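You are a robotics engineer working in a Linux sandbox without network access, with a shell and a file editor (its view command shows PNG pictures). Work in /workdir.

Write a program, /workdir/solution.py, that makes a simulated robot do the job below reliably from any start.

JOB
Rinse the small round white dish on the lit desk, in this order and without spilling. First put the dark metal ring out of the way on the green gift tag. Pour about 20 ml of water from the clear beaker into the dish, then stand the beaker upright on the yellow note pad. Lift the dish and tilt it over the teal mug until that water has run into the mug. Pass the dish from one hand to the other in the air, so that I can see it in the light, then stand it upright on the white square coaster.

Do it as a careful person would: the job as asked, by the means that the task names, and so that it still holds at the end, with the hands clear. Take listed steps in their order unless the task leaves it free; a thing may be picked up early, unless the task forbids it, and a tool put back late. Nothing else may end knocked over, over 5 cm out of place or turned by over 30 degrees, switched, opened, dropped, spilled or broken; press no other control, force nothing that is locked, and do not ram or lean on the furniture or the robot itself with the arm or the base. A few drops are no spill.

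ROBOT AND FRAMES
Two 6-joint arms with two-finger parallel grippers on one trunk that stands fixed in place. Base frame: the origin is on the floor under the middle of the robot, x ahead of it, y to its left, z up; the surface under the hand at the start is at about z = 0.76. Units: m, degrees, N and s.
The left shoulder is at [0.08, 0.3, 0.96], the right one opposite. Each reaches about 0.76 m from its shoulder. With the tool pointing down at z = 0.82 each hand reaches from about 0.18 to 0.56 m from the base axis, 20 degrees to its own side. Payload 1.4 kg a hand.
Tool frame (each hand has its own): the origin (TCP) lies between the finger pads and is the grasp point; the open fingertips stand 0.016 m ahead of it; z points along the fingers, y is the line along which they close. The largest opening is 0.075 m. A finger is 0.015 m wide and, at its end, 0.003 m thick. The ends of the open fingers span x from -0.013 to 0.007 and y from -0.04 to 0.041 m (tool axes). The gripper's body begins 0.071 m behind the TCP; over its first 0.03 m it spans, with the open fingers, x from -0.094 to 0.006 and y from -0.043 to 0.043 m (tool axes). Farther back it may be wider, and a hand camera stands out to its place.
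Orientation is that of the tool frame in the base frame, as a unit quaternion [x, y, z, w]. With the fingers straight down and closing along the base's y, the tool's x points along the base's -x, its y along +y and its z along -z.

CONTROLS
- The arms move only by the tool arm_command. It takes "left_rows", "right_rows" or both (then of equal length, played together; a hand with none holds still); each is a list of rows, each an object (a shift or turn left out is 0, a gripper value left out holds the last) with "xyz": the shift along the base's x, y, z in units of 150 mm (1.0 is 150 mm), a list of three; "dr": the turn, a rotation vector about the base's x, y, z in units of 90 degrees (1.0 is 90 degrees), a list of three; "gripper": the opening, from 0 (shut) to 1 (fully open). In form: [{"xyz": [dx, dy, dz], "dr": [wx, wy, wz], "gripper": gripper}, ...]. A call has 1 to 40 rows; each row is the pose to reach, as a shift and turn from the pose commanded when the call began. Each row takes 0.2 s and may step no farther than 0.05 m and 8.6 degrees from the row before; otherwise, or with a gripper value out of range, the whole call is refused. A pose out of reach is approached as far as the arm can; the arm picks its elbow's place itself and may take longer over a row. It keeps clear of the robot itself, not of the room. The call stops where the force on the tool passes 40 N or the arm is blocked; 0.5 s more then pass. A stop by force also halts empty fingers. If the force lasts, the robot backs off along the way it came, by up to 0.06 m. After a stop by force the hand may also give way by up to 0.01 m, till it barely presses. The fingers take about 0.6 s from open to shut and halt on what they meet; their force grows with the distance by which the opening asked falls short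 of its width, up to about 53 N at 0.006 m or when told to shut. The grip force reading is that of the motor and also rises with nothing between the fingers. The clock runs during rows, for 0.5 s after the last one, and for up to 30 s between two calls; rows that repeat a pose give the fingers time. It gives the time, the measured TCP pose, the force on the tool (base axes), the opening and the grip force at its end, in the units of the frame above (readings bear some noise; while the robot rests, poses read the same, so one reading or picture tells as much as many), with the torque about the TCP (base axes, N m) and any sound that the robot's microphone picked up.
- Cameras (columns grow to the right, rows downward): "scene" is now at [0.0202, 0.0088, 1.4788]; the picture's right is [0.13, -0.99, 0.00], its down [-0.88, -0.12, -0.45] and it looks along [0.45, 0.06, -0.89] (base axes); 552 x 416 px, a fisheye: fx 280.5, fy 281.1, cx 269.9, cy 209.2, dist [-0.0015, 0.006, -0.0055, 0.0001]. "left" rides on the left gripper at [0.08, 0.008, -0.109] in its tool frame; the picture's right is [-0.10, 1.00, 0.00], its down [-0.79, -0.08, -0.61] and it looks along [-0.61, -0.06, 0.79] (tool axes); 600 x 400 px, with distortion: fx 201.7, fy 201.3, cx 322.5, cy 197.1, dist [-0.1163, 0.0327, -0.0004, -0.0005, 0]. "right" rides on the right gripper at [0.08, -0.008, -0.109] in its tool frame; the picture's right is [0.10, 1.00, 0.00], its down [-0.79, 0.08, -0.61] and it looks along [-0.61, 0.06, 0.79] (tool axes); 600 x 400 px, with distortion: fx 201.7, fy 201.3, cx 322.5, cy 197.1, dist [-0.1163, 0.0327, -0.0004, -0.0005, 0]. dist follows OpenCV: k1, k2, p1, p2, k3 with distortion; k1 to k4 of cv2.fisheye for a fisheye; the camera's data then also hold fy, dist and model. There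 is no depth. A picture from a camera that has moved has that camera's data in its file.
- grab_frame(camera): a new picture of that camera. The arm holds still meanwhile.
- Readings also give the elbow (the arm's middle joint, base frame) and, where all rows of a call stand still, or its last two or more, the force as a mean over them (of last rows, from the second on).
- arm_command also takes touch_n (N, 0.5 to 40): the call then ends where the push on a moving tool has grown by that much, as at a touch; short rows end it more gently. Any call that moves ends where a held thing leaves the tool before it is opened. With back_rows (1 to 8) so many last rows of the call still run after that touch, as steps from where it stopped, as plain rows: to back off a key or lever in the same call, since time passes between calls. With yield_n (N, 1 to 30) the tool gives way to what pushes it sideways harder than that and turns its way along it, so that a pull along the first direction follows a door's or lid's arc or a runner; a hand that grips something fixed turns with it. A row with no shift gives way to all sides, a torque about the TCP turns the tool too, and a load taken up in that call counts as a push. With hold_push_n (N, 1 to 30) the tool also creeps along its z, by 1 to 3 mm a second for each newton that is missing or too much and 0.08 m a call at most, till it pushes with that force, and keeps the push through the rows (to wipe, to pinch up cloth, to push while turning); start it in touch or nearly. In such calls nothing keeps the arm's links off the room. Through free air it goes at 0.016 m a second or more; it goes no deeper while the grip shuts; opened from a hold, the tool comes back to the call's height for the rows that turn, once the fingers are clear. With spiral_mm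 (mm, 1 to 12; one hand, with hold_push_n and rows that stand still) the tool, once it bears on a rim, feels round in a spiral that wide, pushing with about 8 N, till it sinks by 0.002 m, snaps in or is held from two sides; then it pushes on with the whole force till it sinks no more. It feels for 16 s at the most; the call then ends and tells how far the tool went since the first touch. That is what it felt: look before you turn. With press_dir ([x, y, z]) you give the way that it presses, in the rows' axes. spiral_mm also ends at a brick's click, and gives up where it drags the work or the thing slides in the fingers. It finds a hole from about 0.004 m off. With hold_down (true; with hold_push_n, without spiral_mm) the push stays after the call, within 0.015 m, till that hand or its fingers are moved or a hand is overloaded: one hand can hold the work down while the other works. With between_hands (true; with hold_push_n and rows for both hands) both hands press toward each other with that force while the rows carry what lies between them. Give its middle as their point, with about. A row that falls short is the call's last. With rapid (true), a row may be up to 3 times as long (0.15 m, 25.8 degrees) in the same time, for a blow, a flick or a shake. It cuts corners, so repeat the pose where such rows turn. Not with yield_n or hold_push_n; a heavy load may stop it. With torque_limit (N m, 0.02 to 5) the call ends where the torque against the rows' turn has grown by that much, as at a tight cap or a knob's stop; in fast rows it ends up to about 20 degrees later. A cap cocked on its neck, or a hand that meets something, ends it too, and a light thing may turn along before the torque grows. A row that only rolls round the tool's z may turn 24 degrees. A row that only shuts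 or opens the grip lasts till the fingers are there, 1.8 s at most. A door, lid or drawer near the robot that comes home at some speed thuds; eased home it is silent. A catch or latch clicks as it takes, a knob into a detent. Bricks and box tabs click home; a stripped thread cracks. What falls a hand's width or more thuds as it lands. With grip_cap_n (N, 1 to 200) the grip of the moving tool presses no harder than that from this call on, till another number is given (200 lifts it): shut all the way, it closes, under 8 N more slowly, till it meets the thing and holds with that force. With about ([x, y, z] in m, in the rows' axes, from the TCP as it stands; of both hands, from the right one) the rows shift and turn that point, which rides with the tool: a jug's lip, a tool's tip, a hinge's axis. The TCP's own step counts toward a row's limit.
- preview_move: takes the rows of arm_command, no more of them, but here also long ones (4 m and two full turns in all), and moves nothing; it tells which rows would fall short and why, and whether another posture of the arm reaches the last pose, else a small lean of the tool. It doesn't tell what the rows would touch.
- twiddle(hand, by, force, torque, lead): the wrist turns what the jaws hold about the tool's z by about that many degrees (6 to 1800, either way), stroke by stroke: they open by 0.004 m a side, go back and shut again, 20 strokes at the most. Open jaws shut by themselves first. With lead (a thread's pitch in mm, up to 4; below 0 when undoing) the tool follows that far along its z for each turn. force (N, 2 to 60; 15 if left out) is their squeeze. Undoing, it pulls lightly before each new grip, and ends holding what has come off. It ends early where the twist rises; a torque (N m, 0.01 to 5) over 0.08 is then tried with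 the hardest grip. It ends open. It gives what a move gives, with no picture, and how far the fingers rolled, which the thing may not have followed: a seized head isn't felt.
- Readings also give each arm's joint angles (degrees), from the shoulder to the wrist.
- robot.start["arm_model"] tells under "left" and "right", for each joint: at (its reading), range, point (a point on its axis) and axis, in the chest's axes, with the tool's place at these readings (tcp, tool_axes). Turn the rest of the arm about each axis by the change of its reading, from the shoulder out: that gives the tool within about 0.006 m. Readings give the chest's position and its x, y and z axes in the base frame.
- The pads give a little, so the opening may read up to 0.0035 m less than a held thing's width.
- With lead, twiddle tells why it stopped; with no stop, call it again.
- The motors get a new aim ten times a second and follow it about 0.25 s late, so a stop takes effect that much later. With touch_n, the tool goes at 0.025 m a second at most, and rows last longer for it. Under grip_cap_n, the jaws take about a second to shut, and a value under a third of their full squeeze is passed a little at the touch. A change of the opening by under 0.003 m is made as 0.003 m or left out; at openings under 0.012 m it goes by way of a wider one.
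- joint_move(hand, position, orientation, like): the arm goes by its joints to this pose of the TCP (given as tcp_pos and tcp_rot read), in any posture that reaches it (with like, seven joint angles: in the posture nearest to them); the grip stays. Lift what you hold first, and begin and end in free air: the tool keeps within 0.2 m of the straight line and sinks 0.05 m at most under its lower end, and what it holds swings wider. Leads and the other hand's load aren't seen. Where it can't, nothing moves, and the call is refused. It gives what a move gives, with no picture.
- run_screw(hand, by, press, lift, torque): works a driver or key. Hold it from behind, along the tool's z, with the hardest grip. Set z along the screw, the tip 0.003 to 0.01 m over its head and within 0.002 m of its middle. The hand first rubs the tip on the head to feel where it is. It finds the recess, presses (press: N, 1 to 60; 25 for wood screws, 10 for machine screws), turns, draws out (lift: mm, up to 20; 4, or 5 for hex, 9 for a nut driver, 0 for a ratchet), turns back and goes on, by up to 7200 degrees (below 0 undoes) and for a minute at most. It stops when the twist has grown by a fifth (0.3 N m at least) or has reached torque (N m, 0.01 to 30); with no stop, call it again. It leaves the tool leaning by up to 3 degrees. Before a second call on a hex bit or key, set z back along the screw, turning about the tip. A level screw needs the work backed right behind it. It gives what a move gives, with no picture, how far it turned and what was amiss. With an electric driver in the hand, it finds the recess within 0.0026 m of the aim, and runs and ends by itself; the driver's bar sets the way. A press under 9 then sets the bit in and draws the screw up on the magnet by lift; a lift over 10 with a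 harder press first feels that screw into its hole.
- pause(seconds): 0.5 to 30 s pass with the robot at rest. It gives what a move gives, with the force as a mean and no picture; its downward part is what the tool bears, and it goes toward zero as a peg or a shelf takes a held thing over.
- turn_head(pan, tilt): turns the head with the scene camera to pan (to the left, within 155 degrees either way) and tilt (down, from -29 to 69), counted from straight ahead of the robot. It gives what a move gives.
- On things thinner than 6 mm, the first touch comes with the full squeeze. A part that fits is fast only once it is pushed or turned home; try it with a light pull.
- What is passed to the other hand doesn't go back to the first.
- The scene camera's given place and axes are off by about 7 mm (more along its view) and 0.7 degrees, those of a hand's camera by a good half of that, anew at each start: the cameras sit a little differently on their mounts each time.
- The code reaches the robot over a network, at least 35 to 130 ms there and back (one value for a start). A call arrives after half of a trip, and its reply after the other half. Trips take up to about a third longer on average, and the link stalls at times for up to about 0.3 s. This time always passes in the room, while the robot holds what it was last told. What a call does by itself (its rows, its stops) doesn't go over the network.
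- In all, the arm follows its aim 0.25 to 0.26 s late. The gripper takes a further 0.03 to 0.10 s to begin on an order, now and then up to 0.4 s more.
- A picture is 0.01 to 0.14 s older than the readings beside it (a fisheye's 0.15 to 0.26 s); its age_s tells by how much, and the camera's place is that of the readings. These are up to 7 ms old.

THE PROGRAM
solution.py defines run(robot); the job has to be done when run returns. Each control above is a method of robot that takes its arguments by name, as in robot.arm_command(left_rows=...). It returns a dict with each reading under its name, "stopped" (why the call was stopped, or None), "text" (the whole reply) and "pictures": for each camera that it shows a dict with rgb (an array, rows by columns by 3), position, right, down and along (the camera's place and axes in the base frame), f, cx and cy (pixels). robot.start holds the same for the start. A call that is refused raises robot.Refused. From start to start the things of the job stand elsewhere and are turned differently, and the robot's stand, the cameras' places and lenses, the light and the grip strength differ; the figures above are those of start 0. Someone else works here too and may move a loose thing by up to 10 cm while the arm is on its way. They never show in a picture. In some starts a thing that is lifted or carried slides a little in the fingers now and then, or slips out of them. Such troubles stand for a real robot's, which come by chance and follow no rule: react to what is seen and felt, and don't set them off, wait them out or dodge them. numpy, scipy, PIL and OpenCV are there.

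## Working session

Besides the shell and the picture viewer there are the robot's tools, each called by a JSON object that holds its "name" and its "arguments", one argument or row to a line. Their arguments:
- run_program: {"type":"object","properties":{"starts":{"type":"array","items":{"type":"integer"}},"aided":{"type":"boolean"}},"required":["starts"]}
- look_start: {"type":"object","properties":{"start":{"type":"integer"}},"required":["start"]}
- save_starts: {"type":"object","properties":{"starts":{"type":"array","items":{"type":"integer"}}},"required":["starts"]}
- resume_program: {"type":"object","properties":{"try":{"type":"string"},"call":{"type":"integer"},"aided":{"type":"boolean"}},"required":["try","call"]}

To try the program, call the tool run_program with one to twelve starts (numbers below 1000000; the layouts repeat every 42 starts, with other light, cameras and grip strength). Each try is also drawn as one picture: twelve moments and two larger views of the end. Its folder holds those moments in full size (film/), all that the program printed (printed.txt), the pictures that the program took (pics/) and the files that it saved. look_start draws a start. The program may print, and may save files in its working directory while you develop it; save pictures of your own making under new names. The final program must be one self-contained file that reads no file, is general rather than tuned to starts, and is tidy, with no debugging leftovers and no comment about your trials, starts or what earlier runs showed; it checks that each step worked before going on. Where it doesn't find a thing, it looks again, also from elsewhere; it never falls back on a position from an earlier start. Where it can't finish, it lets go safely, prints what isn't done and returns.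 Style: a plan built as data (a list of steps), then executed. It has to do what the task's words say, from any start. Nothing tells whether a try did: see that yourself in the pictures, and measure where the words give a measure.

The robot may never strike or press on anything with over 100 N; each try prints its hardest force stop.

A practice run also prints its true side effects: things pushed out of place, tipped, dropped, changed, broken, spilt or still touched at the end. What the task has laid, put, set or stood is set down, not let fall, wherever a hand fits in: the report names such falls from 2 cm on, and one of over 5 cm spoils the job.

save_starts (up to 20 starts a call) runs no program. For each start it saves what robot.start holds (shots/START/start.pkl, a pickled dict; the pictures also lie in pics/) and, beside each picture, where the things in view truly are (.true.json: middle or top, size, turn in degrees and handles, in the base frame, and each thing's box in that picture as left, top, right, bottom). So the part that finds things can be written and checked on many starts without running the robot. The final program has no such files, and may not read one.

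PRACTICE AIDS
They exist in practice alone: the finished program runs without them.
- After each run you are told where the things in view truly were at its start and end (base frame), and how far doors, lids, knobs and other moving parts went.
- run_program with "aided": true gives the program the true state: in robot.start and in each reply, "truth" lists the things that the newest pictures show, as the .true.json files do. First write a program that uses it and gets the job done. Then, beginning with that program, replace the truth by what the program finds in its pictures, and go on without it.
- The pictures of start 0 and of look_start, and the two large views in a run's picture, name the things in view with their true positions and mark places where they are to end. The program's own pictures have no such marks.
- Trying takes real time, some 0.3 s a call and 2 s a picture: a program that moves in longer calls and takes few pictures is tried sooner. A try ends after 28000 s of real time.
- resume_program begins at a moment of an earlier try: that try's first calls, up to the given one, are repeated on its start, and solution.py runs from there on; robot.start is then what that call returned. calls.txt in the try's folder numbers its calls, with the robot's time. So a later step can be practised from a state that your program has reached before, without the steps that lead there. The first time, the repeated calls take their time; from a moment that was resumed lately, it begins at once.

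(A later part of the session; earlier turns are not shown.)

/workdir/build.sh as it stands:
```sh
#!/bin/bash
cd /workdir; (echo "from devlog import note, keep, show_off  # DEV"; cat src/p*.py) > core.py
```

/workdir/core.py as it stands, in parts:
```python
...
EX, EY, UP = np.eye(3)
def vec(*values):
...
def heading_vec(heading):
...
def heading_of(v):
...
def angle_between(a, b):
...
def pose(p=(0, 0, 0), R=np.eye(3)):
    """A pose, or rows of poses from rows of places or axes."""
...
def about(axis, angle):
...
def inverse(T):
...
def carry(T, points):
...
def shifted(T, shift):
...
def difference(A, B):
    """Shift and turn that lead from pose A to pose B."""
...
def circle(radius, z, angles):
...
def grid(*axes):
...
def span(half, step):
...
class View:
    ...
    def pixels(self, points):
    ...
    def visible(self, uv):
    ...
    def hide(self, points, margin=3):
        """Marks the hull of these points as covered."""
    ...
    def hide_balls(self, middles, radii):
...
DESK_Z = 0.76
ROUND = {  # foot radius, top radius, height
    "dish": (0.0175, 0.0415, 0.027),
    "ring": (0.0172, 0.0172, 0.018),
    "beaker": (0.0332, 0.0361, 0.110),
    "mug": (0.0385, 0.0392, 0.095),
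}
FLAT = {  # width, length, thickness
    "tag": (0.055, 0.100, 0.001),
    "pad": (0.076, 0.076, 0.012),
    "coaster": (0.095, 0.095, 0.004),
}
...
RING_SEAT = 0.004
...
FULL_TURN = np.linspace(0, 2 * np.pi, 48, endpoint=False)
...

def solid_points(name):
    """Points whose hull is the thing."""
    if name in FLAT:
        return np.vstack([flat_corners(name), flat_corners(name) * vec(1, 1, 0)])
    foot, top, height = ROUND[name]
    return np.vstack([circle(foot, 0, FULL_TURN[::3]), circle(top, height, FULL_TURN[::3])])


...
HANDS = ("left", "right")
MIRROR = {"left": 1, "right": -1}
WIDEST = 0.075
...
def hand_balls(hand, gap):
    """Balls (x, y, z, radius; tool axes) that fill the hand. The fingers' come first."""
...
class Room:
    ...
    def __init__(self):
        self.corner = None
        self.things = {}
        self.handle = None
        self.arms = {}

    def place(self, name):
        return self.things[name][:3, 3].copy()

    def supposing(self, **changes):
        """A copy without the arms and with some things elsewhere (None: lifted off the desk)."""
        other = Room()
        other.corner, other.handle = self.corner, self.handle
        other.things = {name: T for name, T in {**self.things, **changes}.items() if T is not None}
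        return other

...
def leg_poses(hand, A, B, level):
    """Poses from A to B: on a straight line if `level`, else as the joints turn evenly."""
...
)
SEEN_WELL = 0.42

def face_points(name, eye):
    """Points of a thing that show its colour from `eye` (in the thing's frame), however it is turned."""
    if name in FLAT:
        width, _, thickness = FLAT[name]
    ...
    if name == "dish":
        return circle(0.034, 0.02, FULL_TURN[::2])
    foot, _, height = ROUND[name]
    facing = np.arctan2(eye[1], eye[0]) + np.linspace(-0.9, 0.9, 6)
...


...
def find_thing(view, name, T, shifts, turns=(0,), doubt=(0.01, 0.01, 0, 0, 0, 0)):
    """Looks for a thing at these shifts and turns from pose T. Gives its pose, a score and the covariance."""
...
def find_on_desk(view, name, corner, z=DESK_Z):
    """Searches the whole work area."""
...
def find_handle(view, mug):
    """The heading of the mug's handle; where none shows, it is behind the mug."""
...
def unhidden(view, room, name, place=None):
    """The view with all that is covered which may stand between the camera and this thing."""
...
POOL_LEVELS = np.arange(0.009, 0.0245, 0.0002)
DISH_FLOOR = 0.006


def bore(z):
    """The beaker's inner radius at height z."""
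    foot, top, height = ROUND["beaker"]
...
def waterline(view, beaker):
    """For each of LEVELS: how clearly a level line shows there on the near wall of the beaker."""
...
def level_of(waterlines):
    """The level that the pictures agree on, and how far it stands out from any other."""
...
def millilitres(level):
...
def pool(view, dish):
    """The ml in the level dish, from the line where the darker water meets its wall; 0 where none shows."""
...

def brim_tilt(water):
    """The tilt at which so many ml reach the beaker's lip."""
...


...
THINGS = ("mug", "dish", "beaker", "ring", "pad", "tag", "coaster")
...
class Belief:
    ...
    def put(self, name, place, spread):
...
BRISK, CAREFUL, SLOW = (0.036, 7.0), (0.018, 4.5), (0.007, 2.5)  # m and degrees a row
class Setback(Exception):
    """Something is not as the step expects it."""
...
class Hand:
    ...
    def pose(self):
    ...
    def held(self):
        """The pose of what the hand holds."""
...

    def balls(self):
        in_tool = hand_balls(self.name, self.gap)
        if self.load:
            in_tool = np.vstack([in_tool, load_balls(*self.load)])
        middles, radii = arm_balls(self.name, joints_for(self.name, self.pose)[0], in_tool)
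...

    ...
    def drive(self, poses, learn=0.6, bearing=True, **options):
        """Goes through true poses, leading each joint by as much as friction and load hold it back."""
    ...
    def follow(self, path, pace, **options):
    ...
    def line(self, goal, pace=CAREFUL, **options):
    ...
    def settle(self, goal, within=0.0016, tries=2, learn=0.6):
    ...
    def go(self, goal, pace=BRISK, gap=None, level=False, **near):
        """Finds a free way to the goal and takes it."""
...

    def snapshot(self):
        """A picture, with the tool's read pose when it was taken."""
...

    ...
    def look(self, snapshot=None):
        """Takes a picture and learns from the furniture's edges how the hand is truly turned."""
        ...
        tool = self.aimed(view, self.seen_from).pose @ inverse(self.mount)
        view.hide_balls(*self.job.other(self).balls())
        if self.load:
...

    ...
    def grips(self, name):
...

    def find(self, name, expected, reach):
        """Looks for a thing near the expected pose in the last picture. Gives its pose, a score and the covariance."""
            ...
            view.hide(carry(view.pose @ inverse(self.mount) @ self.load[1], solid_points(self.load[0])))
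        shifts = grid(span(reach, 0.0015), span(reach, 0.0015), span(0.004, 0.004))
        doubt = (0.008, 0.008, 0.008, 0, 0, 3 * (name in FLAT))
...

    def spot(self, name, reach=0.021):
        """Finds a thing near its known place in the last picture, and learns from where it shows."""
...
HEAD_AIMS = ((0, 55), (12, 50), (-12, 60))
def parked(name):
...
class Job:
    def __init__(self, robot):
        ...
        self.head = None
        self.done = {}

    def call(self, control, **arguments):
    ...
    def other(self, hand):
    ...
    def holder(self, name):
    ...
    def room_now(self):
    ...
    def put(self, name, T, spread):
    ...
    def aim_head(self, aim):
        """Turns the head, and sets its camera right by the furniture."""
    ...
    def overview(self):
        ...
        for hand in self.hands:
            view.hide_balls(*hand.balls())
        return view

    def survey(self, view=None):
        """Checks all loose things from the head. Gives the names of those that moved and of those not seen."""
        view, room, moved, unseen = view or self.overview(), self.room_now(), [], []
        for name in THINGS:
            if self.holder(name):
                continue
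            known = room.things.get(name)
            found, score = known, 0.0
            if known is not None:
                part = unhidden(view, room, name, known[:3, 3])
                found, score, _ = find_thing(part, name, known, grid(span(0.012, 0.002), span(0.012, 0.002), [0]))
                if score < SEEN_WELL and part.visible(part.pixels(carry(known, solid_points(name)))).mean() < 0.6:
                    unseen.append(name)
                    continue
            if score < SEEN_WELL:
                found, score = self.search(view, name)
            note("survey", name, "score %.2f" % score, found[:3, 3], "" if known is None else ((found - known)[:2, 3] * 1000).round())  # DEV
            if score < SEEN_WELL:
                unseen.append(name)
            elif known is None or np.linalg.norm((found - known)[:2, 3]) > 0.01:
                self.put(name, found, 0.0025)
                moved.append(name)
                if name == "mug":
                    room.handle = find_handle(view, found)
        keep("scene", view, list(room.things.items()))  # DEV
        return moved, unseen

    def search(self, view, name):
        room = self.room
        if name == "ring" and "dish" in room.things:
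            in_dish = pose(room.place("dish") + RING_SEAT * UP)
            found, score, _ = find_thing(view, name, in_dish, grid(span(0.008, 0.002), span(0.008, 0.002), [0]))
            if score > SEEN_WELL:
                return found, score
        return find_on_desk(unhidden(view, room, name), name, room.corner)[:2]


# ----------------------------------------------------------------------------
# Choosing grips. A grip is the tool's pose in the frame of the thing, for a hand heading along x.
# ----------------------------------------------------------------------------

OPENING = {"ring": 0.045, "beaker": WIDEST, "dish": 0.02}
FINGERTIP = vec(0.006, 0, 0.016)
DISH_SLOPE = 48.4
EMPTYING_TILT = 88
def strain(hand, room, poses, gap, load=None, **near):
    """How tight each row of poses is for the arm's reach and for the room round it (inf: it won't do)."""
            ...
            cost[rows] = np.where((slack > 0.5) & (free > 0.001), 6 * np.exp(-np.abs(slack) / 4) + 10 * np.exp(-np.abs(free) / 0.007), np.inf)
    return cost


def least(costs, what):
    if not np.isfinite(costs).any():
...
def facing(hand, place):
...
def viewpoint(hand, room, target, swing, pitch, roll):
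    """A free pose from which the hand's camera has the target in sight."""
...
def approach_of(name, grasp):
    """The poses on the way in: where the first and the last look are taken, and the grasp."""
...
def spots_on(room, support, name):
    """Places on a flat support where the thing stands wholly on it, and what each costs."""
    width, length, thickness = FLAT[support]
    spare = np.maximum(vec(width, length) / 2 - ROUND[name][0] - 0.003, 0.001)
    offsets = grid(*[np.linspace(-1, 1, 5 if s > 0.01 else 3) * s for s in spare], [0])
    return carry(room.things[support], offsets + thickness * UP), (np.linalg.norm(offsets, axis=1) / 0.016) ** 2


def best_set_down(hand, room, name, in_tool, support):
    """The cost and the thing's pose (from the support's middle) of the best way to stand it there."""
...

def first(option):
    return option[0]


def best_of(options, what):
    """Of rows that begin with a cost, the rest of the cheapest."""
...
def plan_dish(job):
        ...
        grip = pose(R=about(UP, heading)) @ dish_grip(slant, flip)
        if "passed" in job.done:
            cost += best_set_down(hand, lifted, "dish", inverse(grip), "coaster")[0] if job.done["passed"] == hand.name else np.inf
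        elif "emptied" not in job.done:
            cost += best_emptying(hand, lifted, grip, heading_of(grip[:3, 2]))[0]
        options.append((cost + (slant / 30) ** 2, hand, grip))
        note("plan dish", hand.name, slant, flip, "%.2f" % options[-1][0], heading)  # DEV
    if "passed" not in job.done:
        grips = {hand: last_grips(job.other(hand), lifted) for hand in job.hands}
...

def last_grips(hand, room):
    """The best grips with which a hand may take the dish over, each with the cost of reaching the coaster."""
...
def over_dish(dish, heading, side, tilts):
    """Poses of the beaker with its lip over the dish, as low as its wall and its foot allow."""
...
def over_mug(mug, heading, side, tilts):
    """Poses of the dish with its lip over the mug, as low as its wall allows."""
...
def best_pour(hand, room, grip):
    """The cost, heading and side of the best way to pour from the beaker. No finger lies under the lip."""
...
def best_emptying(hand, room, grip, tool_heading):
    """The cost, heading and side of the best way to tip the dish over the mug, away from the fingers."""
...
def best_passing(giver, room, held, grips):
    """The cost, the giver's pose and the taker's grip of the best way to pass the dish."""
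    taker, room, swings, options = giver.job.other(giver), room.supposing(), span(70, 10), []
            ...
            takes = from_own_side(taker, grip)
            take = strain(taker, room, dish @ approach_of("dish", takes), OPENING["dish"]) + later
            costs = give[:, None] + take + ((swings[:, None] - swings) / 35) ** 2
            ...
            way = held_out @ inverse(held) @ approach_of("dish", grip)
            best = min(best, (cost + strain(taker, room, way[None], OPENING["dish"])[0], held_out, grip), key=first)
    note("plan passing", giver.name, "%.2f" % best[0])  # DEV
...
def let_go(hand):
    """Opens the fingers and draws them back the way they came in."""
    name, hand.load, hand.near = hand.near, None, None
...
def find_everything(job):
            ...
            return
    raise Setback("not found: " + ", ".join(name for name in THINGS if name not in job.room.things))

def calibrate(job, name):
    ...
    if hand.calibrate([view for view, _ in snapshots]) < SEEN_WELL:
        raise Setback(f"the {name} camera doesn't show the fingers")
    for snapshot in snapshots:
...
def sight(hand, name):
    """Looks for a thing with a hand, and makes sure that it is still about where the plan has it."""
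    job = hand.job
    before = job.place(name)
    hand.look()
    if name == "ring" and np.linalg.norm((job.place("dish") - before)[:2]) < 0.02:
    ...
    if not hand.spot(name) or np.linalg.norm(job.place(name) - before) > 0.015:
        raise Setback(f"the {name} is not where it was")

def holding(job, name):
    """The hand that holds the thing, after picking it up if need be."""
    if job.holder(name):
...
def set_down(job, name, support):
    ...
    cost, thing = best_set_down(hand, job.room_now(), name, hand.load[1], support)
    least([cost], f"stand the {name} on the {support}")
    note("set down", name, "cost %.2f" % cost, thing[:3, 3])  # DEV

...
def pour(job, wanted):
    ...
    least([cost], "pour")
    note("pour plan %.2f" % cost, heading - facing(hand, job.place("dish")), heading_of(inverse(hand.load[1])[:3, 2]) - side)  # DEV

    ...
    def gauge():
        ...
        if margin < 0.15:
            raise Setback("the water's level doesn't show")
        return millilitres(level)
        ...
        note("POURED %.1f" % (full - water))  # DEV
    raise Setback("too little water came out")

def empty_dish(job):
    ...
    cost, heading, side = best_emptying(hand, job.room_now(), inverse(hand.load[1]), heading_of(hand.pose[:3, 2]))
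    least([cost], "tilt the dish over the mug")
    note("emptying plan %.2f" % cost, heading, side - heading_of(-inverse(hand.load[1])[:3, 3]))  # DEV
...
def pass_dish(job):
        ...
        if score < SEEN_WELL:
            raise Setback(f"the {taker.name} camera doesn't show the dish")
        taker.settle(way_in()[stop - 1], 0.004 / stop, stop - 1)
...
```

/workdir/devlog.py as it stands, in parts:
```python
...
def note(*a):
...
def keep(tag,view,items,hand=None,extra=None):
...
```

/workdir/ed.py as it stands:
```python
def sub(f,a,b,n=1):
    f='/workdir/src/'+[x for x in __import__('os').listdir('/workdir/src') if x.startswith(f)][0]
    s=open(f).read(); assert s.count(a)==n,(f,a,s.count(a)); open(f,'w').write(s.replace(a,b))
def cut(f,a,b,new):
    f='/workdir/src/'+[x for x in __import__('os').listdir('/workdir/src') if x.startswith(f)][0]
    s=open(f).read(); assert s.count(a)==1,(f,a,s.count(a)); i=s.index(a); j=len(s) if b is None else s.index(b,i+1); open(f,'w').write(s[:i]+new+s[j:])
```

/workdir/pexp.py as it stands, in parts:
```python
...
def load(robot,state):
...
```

```bash
cd /workdir && python - <<'E'
from ed import *
# ---- room
sub('p4','''        self.arms = {}

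    def place''','''        self.arms = {}
        self.whim = np.zeros(12)  # shifts the liking for poses, so that a new attempt goes another way

    def place''')
sub('p4','other.corner, other.handle = self.corner, self.handle','other.corner, other.handle, other.whim = self.corner, self.handle, self.whim')
sub('p4','''    def supposing(self, **changes):''','''    def stands_on(self, name, support):
        if name not in self.things or support not in self.things:
            return False
        off_middle = carry(inverse(self.things[support]), self.place(name))[:2]
        return bool((np.abs(off_middle) < spare_room(name, support) + 0.009).all())

    def supposing(self, **changes):''')
sub('p3','''def solid_points(name):''','''def spare_room(name, support):
    """How far a thing may stand from the middle of a flat support, across it and along it."""
    return vec(*FLAT[support][:2]) / 2 - np.mean(ROUND[name][:2])


def solid_points(name):''')
sub('p5','return circle(0.034, 0.02, FULL_TURN[::2])','return circle(0.033, 0.021, FULL_TURN[::2])')
sub('p5','''def brim_tilt(water):''','''def dip_tilts(water, portion):
    """Tilts, one a row, that pour a portion from the beaker at an even flow."""
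    rows = max(round(portion / (ROW_TIME * STEADY_FLOW)), 2)
    head = np.sqrt(portion / (rows * ROW_TIME * LIP_FLOW))
    return vec(*[brim_tilt(water - portion * (row + 0.5) / rows) + head for row in range(rows)])


def brim_tilt(water):''')
sub('p5','DISH_FLOOR = 0.006\n','''DISH_FLOOR = 0.006
ROW_TIME = 0.2
STEADY_FLOW = 18.0  # ml a second: a weaker stream clings to the beaker's wall, a stronger one splashes
LIP_FLOW = 0.75  # ml a second for each squared degree of tilt past the brim
''')
# ---- hand
sub('p6','''    def balls(self):
        in_tool = hand_balls(self.name, self.gap)
        if self.load:
''','''    def balls(self, loaded=True):
        in_tool = hand_balls(self.name, self.gap)
        if self.load and loaded:
''')
sub('p6','view.hide_balls(*self.job.other(self).balls())','view.hide_balls(*self.job.other(self).balls(loaded=False))')
sub('p6','''    def snapshot(self):''','''    def close_on(self, name, thing, grip):
        """Shuts the fingers on a thing at this pose. They draw it to the middle between them."""
        self.grip(0)
        if not self.grips(name):
            raise Setback(f"the {self.name} fingers missed the {name}")
        in_tool = inverse(self.pose) @ thing
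        self.load = name, shifted(in_tool, -carry(in_tool, grip[:3, 3])[1] * EY)

    def snapshot(self):''')
# ---- job
sub('p7','''            view.hide_balls(*hand.balls())
''','''            view.hide_balls(*hand.balls(loaded=False))
            if hand.load:
                view.hide(carry(hand.held, solid_points(hand.load[0])))
''')
cut('p7','    def survey(self, view=None):',None,'''    def survey(self, view=None):
        """Checks all loose things, from the head unless a view is given. Gives the names of those that moved."""
        view, room, moved = view or self.overview(), self.room_now(), []
        for name in THINGS:
            if self.holder(name):
                continue
            known = room.things.get(name)
            found, score, hidden = known, 0.0, False
            if known is not None:
                part = unhidden(view, room, name, known[:3, 3])
                found, score, _ = find_thing(part, name, known, grid(span(0.012, 0.002), span(0.012, 0.002), [0]))
                hidden = part.visible(part.pixels(carry(known, solid_points(name)))).mean() < 0.6
            needed = SEEN_WELL
            if score < SEEN_WELL:
                found, score = self.search(view, name)
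                needed = SEEN_SURELY if hidden else SEEN_WELL
            note("survey", name, "score %.2f" % score, "hidden" * int(hidden), found[:3, 3], "" if known is None else ((found - known)[:2, 3] * 1000).round())  # DEV
            if score >= needed and (known is None or np.linalg.norm((found - known)[:2, 3]) > (0.02 if hidden else 0.01)):
                self.put(name, found, 0.0025)
                moved.append(name)
                note("MOVED" * (known is not None), name)  # DEV
                if name == "mug":
                    room.handle = find_handle(view, found)
        keep("scene", view, list(room.things.items()))  # DEV
        return moved

    def search(self, view, name):
        """Looks for a thing anywhere: in the dish, on the desk or on a flat thing."""
        room, nearby = self.room, grid(span(0.012, 0.002), span(0.012, 0.002), [0])
        if name == "ring" and "dish" in room.things:
            found, score, _ = find_thing(view, name, pose(room.place("dish") + RING_SEAT * UP), nearby)
            if score > SEEN_WELL:
                return found, score
        view = unhidden(view, room, name)
        found, score, _ = find_on_desk(view, name, room.corner)
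        for support in FLAT.keys() & room.things.keys() if name in ROUND else ():
            if np.linalg.norm((found - room.things[support])[:2, 3]) < FLAT[support][0] / 2:
                return find_thing(view, name, shifted(found, FLAT[support][2] * UP), nearby)[:2]
        return found, score
''')
sub('p5','SEEN_WELL = 0.42','SEEN_WELL, SEEN_SURELY = 0.42, 0.7')
sub('p7','''        self.done = {}
''','''        self.attempt = 0
        self.beaker_fill, self.emptied, self.passed_to = None, False, None
''')
# ---- plan
sub('p8','''    return cost


def least''','''    return cost + 1.5 * np.sin(poses[:, -1, :3].reshape(len(poses), -1) @ room.whim) ** 2


def least''')
sub('p8','''    width, length, thickness = FLAT[support]
    spare = np.maximum(vec(width, length) / 2 - ROUND[name][0] - 0.003, 0.001)
''','''    spare = np.maximum(spare_room(name, support) - 0.003, 0.001)
''')
sub('p8','offsets + thickness * UP','offsets + FLAT[support][2] * UP')
sub('p8','''        if "passed" in job.done:
            cost += best_set_down(hand, lifted, "dish", inverse(grip), "coaster")[0] if job.done["passed"] == hand.name else np.inf
        elif "emptied" not in job.done:
''','''        if job.passed_to:
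            cost += best_set_down(hand, lifted, "dish", inverse(grip), "coaster")[0] if job.passed_to is hand else np.inf
        elif not job.emptied:
''')
sub('p8','if "passed" not in job.done:','if not job.passed_to:')
sub('p8','FINGERTIP = ','OPENING_IN_AIR = 0.032\nFINGERTIP = ')
sub('p8','take = strain(taker, room, dish @ approach_of("dish", takes), OPENING["dish"]) + later','take = strain(taker, room, dish @ approach_of("dish", takes), OPENING_IN_AIR) + later')
sub('p8','strain(taker, room, way[None], OPENING["dish"])','strain(taker, room, way[None], OPENING_IN_AIR)')
sub('p8','''def first(option):''','''def best_free_place(hand, room):
    """The tool's pose for standing the hand's load on the bare desk, near where it is now."""
    name, in_tool = hand.load
    grip = inverse(in_tool)
    tries = grid(np.arange(0.05, 0.2, 0.03), np.arange(0.05, 0.42, 0.03), span(40, 20))
    places = room.corner + np.c_[tries[:, :2], np.full(len(tries), DESK_Z)]
    poses = pose(places, about(UP, facing(hand, hand.pose[:3, 3]) + tries[:, 2] - heading_of(grip[:3, 2]))) @ grip
    costs = strain(hand, room, poses, OPENING[name], hand.load, low=True) + 5 * np.linalg.norm(places - hand.held[:3, 3], axis=1)
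    for flat in FLAT.keys() & room.things.keys():
        costs += 5 * (np.linalg.norm(places - room.place(flat), axis=1) < 0.09)
    return poses[least(costs, f"put the {name} down")]


def first(option):''')
E
cat > src/p9_steps.py <<'E'


# ----------------------------------------------------------------------------
# The steps
# ----------------------------------------------------------------------------

PLANNERS = {"ring": plan_ring, "beaker": plan_beaker, "dish": plan_dish}
SUPPORTS = {"ring": "tag", "beaker": "pad", "dish": "coaster"}
FIRST_LOOKS = ((0, 72, 0), (20, 50, 55), (-15, 60, -55))  # swing, pitch and roll of the hand
GAUGE_LOOKS = ((0, 0.05, 0.04), (10, 0.02, 0.01), (0, 0.02, 0.07), (0, 0.07, 0.01))  # tilt, set-back and rise of the beaker
WAITING_PLACES = {"left": vec(0.06, 0.5, 0.85), "right": vec(0.06, 0.02, 0.88)}  # for a load, from the desk's corner


def park(hand):
    if np.linalg.norm(difference(hand.pose, parked(hand.name))[0]) > 0.03:
        hand.go(parked(hand.name))


def let_go(hand):
    """Opens the fingers and draws them back the way they came in."""
    name, hand.load, hand.near = hand.near, None, None
    hand.grip(max(OPENING[name], hand.gap))
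    hand.follow(approach_of(name, hand.pose)[1::-1], CAREFUL)


def lower(hand, goal):
    """Stands the load down and lets the arm relax, so that it doesn't jump as the fingers open."""
    hand.line(shifted(goal, -0.002 * UP), SLOW, learn=0)
    hand.line(shifted(goal, -0.002 * UP), SLOW, learn=0, bearing=False)


def stand_back(hand):
    """Takes a hand out of the head's view of the desk, with what it holds upright."""
    if hand.load and not hand.grips(hand.load[0]):
        hand.load = None
    if not hand.load:
        if hand.near:
            let_go(hand)
        return park(hand)
    grip = inverse(hand.load[1])

    def upright(place, heading):
        return pose(place, about(UP, heading - heading_of(grip[:3, 2]))) @ grip

    place = hand.held[:3, 3]
    hand.line(upright(place + max(DESK_Z + 0.05 - place[2], 0.01) * UP, heading_of(hand.pose[:3, 2])))
    room = hand.job.room_now()
    place = room.corner + WAITING_PLACES[hand.name]
    poses = np.array([upright(place, facing(hand, place) + swing) for swing in span(45, 15)])
    costs = strain(hand, room, poses, hand.gap, hand.load) + np.abs(span(45, 15)) / 45
    if np.isfinite(costs).any():
        hand.go(poses[costs.argmin()], CAREFUL, level=True)


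def find_everything(job):
    """Looks from the head, turning it where need be, and then from the free hands."""
    def missing():
        return [name for name in THINGS if name not in job.room.things and not job.holder(name)]

    if job.room.corner is None:
        for hand in job.hands:
            hand.follow(leg_poses(hand.name, hand.pose, parked(hand.name), False), BRISK)
    for aim in np.roll(HEAD_AIMS, -(job.attempt // 2), axis=0).tolist():
        view = job.aim_head(aim)
        if view is not None:
            job.survey(view)
            if not missing():
                return
    for hand in job.hands if job.room.corner is not None else ():
        if missing() and not hand.load:
            hand.go(viewpoint(hand, job.room_now(), job.room.corner + vec(0.12, 0.22, DESK_Z + 0.1), 0, 72, 0), gap=WIDEST)
            hand.look()
            job.survey(hand.view)
            park(hand)
    if missing():
        raise Setback("not found: " + ", ".join(missing()))


def calibrate(job, name):
    hand = job.hands[HANDS.index(name)]
    snapshots = []
    for swing, pitch, roll in FIRST_LOOKS:
        hand.go(viewpoint(hand, job.room_now(), job.place("dish"), swing * MIRROR[name], pitch, roll), gap=WIDEST)
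        snapshots.append(hand.snapshot())
    park(hand)
    if "dish" in job.survey():
        raise Setback("the dish has been moved")
    if hand.calibrate([view for view, _ in snapshots]) < SEEN_WELL:
        raise Setback(f"the {name} camera doesn't show the fingers")
    for snapshot in snapshots:
        hand.look(snapshot)
        hand.spot("dish", 0.036)


def sight(hand, name, may_hide=False):
    """Looks for a thing with a hand, and makes sure that it is still about where the plan has it.

    Where the load may hide it, it is enough that the head doesn't see it elsewhere.
    """
    job = hand.job
    before = job.place(name)
    hand.look()
    if name == "ring" and np.linalg.norm((job.place("dish") - before)[:2]) < 0.02:
        hand.spot("dish")
    there = hand.spot(name) or (may_hide and name not in job.survey())
    if not there or np.linalg.norm(job.place(name) - before) > 0.015:
        raise Setback(f"the {name} is not where it was")


def holding(job, name):
    """The hand that holds the thing, after picking it up if need be."""
    if job.holder(name):
        return job.holder(name)
    job.survey()
    hand, grip = PLANNERS[name](job)
    park(job.other(hand))

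    def way_in():
        return approach_of(name, pose(job.place(name)) @ grip)

    hand.go(way_in()[0], gap=OPENING[name])
    sight(hand, name)
    hand.near = name
    hand.line(way_in()[1])
    sight(hand, name)
    hand.settle(way_in()[1], 0.002, 1)
    hand.line(way_in()[2], SLOW, learn=0)
    hand.settle(way_in()[2], 0.0035, 1, learn=0)
    hand.close_on(name, pose(job.place(name)), grip)
    del job.room.things[name]
    hand.line(shifted(hand.pose, 0.04 * UP), SLOW)
    hand.look()
    return hand


def set_down(job, name):
    support = SUPPORTS[name]
    if job.room_now().stands_on(name, support):
        return
    hand = holding(job, name)
    job.survey()
    thing, = best_of([best_set_down(hand, job.room_now(), name, hand.load[1], support)], f"stand the {name} on the {support}")
    note("set down", name, thing[:3, 3], angle_between(thing[:3, 2], UP))  # DEV

    def above(rise):
        return shifted(thing, job.place(support) + rise * UP) @ inverse(hand.load[1])

    hand.go(above(0.04), CAREFUL, level=True)
    sight(hand, support)
    hand.line(above(0.008), SLOW)
    sight(hand, support, may_hide=True)
    hand.settle(above(0.008))
    lower(hand, above(0))
    job.put(name, pose(hand.held[:3, 3] * vec(1, 1, 0) + (job.place(support)[2] + FLAT[support][2]) * UP), 0.003)
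    let_go(hand)
    hand.look()
    seen = hand.spot(name)
    park(hand)
    job.survey()
    if not job.room_now().stands_on(name, support) or not (seen or job.shows(name)):
        raise Setback(f"the {name} doesn't stand on the {support}")


def pour(job, wanted):
    """Pours in short dips, and measures after each what is in the dish."""
    hand = holding(job, "beaker")
    job.survey()
    heading, side = best_of([best_pour(hand, job.room_now(), inverse(hand.load[1]))], "pour")
    note("pour plan", hand.name, heading - facing(hand, job.place("dish")), heading_of(inverse(hand.load[1])[:3, 2]) - side)  # DEV

    def tilted(tilts):
        return over_dish(job.place("dish"), heading, side, np.asarray(tilts, float)) @ inverse(hand.load[1])

    def measure():
        """The ml poured so far: by the pool in the dish, or else by the level in the beaker."""
        waterlines = []
        for tilt, back, rise in GAUGE_LOOKS:
            hand.go(shifted(tilted(tilt), rise * UP - back * heading_vec(heading)), CAREFUL, level=True)
            sight(hand, "dish")
            keep("gauge", hand.view, [], hand)  # DEV
            in_dish = pool(hand.view, hand.find("dish", job.room.things["dish"], 0.003)[0])
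            waterlines.append(waterline(hand.view, hand.held))
            level, margin = level_of(waterlines)
            note("LEVEL %.1f margin %.2f ml %.1f pool %.1f" % (level * 1000, margin, millilitres(level), in_dish))  # DEV
            if in_dish and job.beaker_fill:
                return in_dish
            if len(waterlines) > 1 and margin > 0.25 - 0.04 * job.attempt:
                job.beaker_fill = job.beaker_fill or millilitres(level)
                return job.beaker_fill - millilitres(level)
        raise Setback("the water's level doesn't show")

    poured, trim = measure(), 0.0
    for _ in range(5):
        missing = wanted - poured
        if missing < 0.15 * wanted:
            return
        portion = missing if missing < 0.7 * wanted else 0.55 * wanted
        brim = brim_tilt(job.beaker_fill - poured)
        hand.follow(tilted(np.linspace(0, brim - 6, 10)), CAREFUL)
        sight(hand, "dish", may_hide=True)
        hand.settle(tilted(brim - 6), 0.002)
        dip = dip_tilts(job.beaker_fill - poured, portion) + trim
        note("PULSE brim %.1f tilt now %.1f" % (brim, angle_between(hand.held[:3, 2], UP)), (dip - brim).round(1))  # DEV
        hand.drive(tilted([brim, *dip, dip[-1] - 8, brim - 9, brim - 13]), learn=0)
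        hand.follow(tilted(np.linspace(brim - 13, 10, 8)), CAREFUL)
        before, poured = poured, measure()
        trim += np.clip(2 * (1 - (poured - before) / portion), -1.2, 1.2)
        note("POURED %.1f trim %.1f" % (poured, trim))  # DEV
    raise Setback("too little water came out")


def empty_dish(job):
    hand = holding(job, "dish")
    job.survey()
    heading, side = best_of([best_emptying(hand, job.room_now(), inverse(hand.load[1]), heading_of(hand.pose[:3, 2]))],
                            "tilt the dish over the mug")

    def tilted(tilts):
        return over_mug(job.place("mug"), heading, side, np.asarray(tilts, float)) @ inverse(hand.load[1])

    hand.go(shifted(tilted(0), 0.02 * UP), CAREFUL, level=True)
    sight(hand, "mug")
    hand.line(tilted(0), SLOW)
    sight(hand, "mug", may_hide=True)
    hand.settle(tilted(0), 0.003)
    hand.follow(tilted(np.linspace(0, EMPTYING_TILT, 19)), CAREFUL)
    job.call("pause", seconds=2.5)
    hand.follow(tilted(np.linspace(EMPTYING_TILT, 0, 15)), BRISK)
    hand.look()
    if pool(hand.view, hand.held) > 5 and not job.attempt:
        raise Setback("there is still water in the dish")
    job.emptied = True


def pass_dish(job):
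    if job.passed_to:
        return
    giver = holding(job, "dish")
    taker = job.other(giver)
    job.survey()
    room = job.room_now().supposing()
    held_out, grip = best_of([best_passing(giver, room, inverse(giver.load[1]), last_grips(taker, room))], "pass the dish")
    way = held_out @ giver.load[1]
    giver.go(held_out, CAREFUL, level=True)
    giver.look()
    giver.settle(way @ inverse(giver.load[1]), 0.003)
    dish, sightings = giver.held, 0

    def way_in():
        return dish @ approach_of("dish", grip)

    taker.go(way_in()[0], gap=OPENING_IN_AIR)
    taker.near = "dish"
    for stop in (0, 1):
        taker.settle(way_in()[stop], 0.004, 1)
        taker.look()
        found, score, _ = taker.find("dish", dish, 0.018, 0.012)
        if score >= SEEN_WELL:
            dish, sightings = found, sightings + 1
    if not giver.grips("dish"):
        raise Setback(f"the dish has left the {giver.name} hand")
    if not sightings and job.attempt < 3:
        raise Setback(f"the {taker.name} camera doesn't show the dish")
    taker.settle(way_in()[1], 0.002, 1)
    taker.line(way_in()[2], SLOW, learn=0)
    taker.settle(way_in()[2], 0.003, 1, learn=0)
    taker.close_on("dish", dish, grip)
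    giver.load, job.passed_to = None, taker
    let_go(giver)
    taker.look()
    park(giver)


def check_places(job):
    """Takes a last look with the hands clear, and puts right what doesn't stand where it should."""
    for hand in job.hands:
        stand_back(hand)
    job.survey()
    for name in SUPPORTS:
        set_down(job, name)


def give_up(job):
    """Stands whatever is held on a free place of the desk, and takes the hands away."""
    for hand in sorted(job.hands, key=lambda hand: bool(hand.load)):
        stand_back(hand)
        if hand.load:
            goal = best_free_place(hand, job.room_now())
            hand.go(shifted(goal, 0.03 * UP), CAREFUL, level=True)
            hand.look()
            lower(hand, goal)
            job.put(hand.load[0], pose(hand.held[:3, 3]), 0.003)
            let_go(hand)
            park(hand)
E
cat > src/pa_run.py <<'E'


# ----------------------------------------------------------------------------
# The plan
# ----------------------------------------------------------------------------

PLAN = [
    ("find the things on the desk", find_everything, ()),
    ("set the left hand right by its camera", calibrate, ("left",)),
    ("set the right hand right by its camera", calibrate, ("right",)),
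    ("put the ring on the gift tag", set_down, ("ring",)),
    ("pour 20 ml into the dish", pour, (20,)),
    ("stand the beaker on the note pad", set_down, ("beaker",)),
    ("empty the dish into the mug", empty_dish, ()),
    ("pass the dish to the other hand", pass_dish, ()),
    ("stand the dish on the coaster", set_down, ("dish",)),
    ("check that everything stands in its place", check_places, ()),
]
ATTEMPTS = 6


def carry_out(job, what, action, arguments):
    """Does a step. After a setback it draws the hands back, looks afresh and tries again."""
    for job.attempt in range(ATTEMPTS):
        job.room.whim = (job.attempt > 1) * np.random.default_rng(job.attempt).normal(0, np.tile((1.5, 1.5, 1.5, 15), 3))
        try:
            if job.attempt and action is not give_up:
                for hand in sorted(job.hands, key=lambda hand: bool(hand.load)):
                    stand_back(hand)
                find_everything(job)
            action(job, *arguments)
            return True
        except (Setback, job.robot.Refused) as setback:
            print(f"Setback in '{what}': {setback}.")
            note("SETBACK", what, setback)  # DEV
    return False


def run(robot):
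    job = Job(robot)
    for index, step in enumerate(PLAN):
        if not carry_out(job, *step):
            if job.room.corner is not None:
                carry_out(job, "let go safely", give_up, ())
            print("Not done: " + "; ".join(what for what, _, _ in PLAN[index:]) + ".")
            return
    print("The job is done.")
E
python - <<'E'
import sys; sys.path.insert(0,'/workdir')
from ed import *
sub('p6','def find(self, name, expected, reach):','def find(self, name, expected, reach, rise=0.004):')
sub('p6','span(0.004, 0.004))','span(rise, 0.004))')
sub('p7','''    def search(self, view, name):''','''    def shows(self, name):
        """Whether the head sees a thing upright at its known place."""
        known = self.room_now().things[name]
        view = unhidden(self.overview(), self.room, name, known[:3, 3])
        return find_thing(view, name, known, grid(span(0.008, 0.002), span(0.008, 0.002), [0]))[1] >= SEEN_WELL

    def search(self, view, name):''')
E
./build.sh; python -m pyflakes core.py 2>/dev/null | head; cat t18.py
```

```text
from offl import *
import sys
for i in (range(30) if len(sys.argv)<2 else map(int,sys.argv[1:])):
    job=mock(i); L=[]; core.note=lambda *a:L.append(a); t=time.time(); out='%2d'%i
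    try:
        job.put('ring',pose(job.place('tag')),.002)
        job.put('beaker',pose(job.place('pad')+.012*UP),.002); t=time.time(); L.clear()
        h,g=plan_dish(job); out+=' dish %s pitch %2.0f cam %2.0f %s %.1fs'%(h.name[0],-np.degrees(np.arcsin(g[2,2])),np.sign(np.cross(g[:3,2],g[:3,0])[2]),L[-1][0][10:],time.time()-t)
        del job.room.things['dish']; h.load='dish',inverse(g); r=job.room_now().supposing()
        c,hd,sd=best_emptying(h,r,g,heading_of(g[:3,2])); out+=' | tip %.1f hd %4.0f side %3.0f'%(c,hd,sd-heading_of(-g[:3,3])); t=time.time()
        c,T,g2=best_passing(h,r,g,last_grips(job.other(h),r)); d=T@h.load[1]; out+=' | pass %.1f at %.2f tilt %3.0f give %4.0f take %4.0f pitch %2.0f'%(c,d[0,3],np.degrees(np.arcsin(d[0,2])),heading_of(d[:3,3]-T[:3,3]),heading_of(d[:3,3]-(d@g2)[:3,3]),-np.degrees(np.arcsin(g2[2,2])))
        c,th=best_set_down(job.other(h),r,'dish',inverse(g2),'coaster'); out+=' | put %.1f off %2.0f lean %2.0f'%(c,np.hypot(*th[:2,3])*1000,angle_between(th[:3,2],UP))
    except Setback as e: out+=' | '+str(e)
    print(out,flush=True)
```

```bash
cd /workdir && ls && wc -l src/*.py core.py && cat build.sh && cat devrun.py
```

```text
__pycache__
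build.sh
cal.pkl
cam.py
core.py
dev.py
devlog.py
devrun.py
dv.py
ed.py
fingerba.py
kin.py
lay.py
manh.py
mont.py
offl.py
ov.py
pexp.py
pics
runs
shots
solution.py
src
st8_6.pkl
start0
t1.py
t10.py
t11.py
t12.py
t13.py
t14.py
t15.py
t16.py
t17.py
t18.py
t19.py
t2.py
t20.py
t21.py
t22.py
t23.py
t24.py
t25.py
t26.py
t3.py
t4.py
t5.py
t6.py
t7.py
t8.py
t9.py
v
vs.pkl
    98 src/p1_geometry.py
   231 src/p2_view.py
   116 src/p3_things.py
   238 src/p4_arm.py
   214 src/p5_find.py
   333 src/p6_hand.py
   123 src/p7_job.py
   264 src/p8_plan.py
   294 src/p9_steps.py
    47 src/pa_run.py
  1959 core.py
  3917 total
#!/bin/bash
cd /workdir; (echo "from devlog import note, keep, show_off  # DEV"; cat src/p*.py) > core.py
import pickle, traceback, time, numpy as np
import core, devlog
from devlog import note
class Proxy:
    def __init__(s,r,calls=0): s._r=r; s.start=r.start; s.Refused=r.Refused; s.calls=calls
    def __getattr__(s,n):
        f=getattr(s._r,n)
        def g(**k):
            s.calls+=1; r=f(**k)
            if r.get('stopped') or r.get('sound'): note('!!','call',s.calls,n,r.get('stopped'),r.get('sound'),r.get('text','')[:1200].replace('\n',' / '))
            return r
        return g
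def dump(job,tag):
    r=job.robot; job.robot=None; rd=job.readings; job.readings={k:v for k,v in rd.items() if k!='pictures'}
    vs=[getattr(h,'view',None) for h in job.hands]
    for h in job.hands: h.view=None
    job.calls=r.calls; pickle.dump(job,open('state_%s.pkl'%tag,'wb')); job.robot=r
    for h,v in zip(job.hands,vs): h.view=v
    note('== state',tag,'after call',r.calls,'real %.0fs'%(time.time()-devlog.D.t0))
def play(robot,state=None,first=0,last=99):
    if state is None: job=core.Job(Proxy(robot))
    else: job=pickle.load(open(state,'rb')); job.robot=Proxy(robot,job.calls)
    for i,st in list(enumerate(core.PLAN))[first:last+1]:
        note('=====',i,st[0])
        try: ok=core.carry_out(job,*st)
        except Exception: note(traceback.format_exc()); print('crash in',st[0]); return
        if not ok: print('gave up',st[0]); return
        dump(job,str(i))
```

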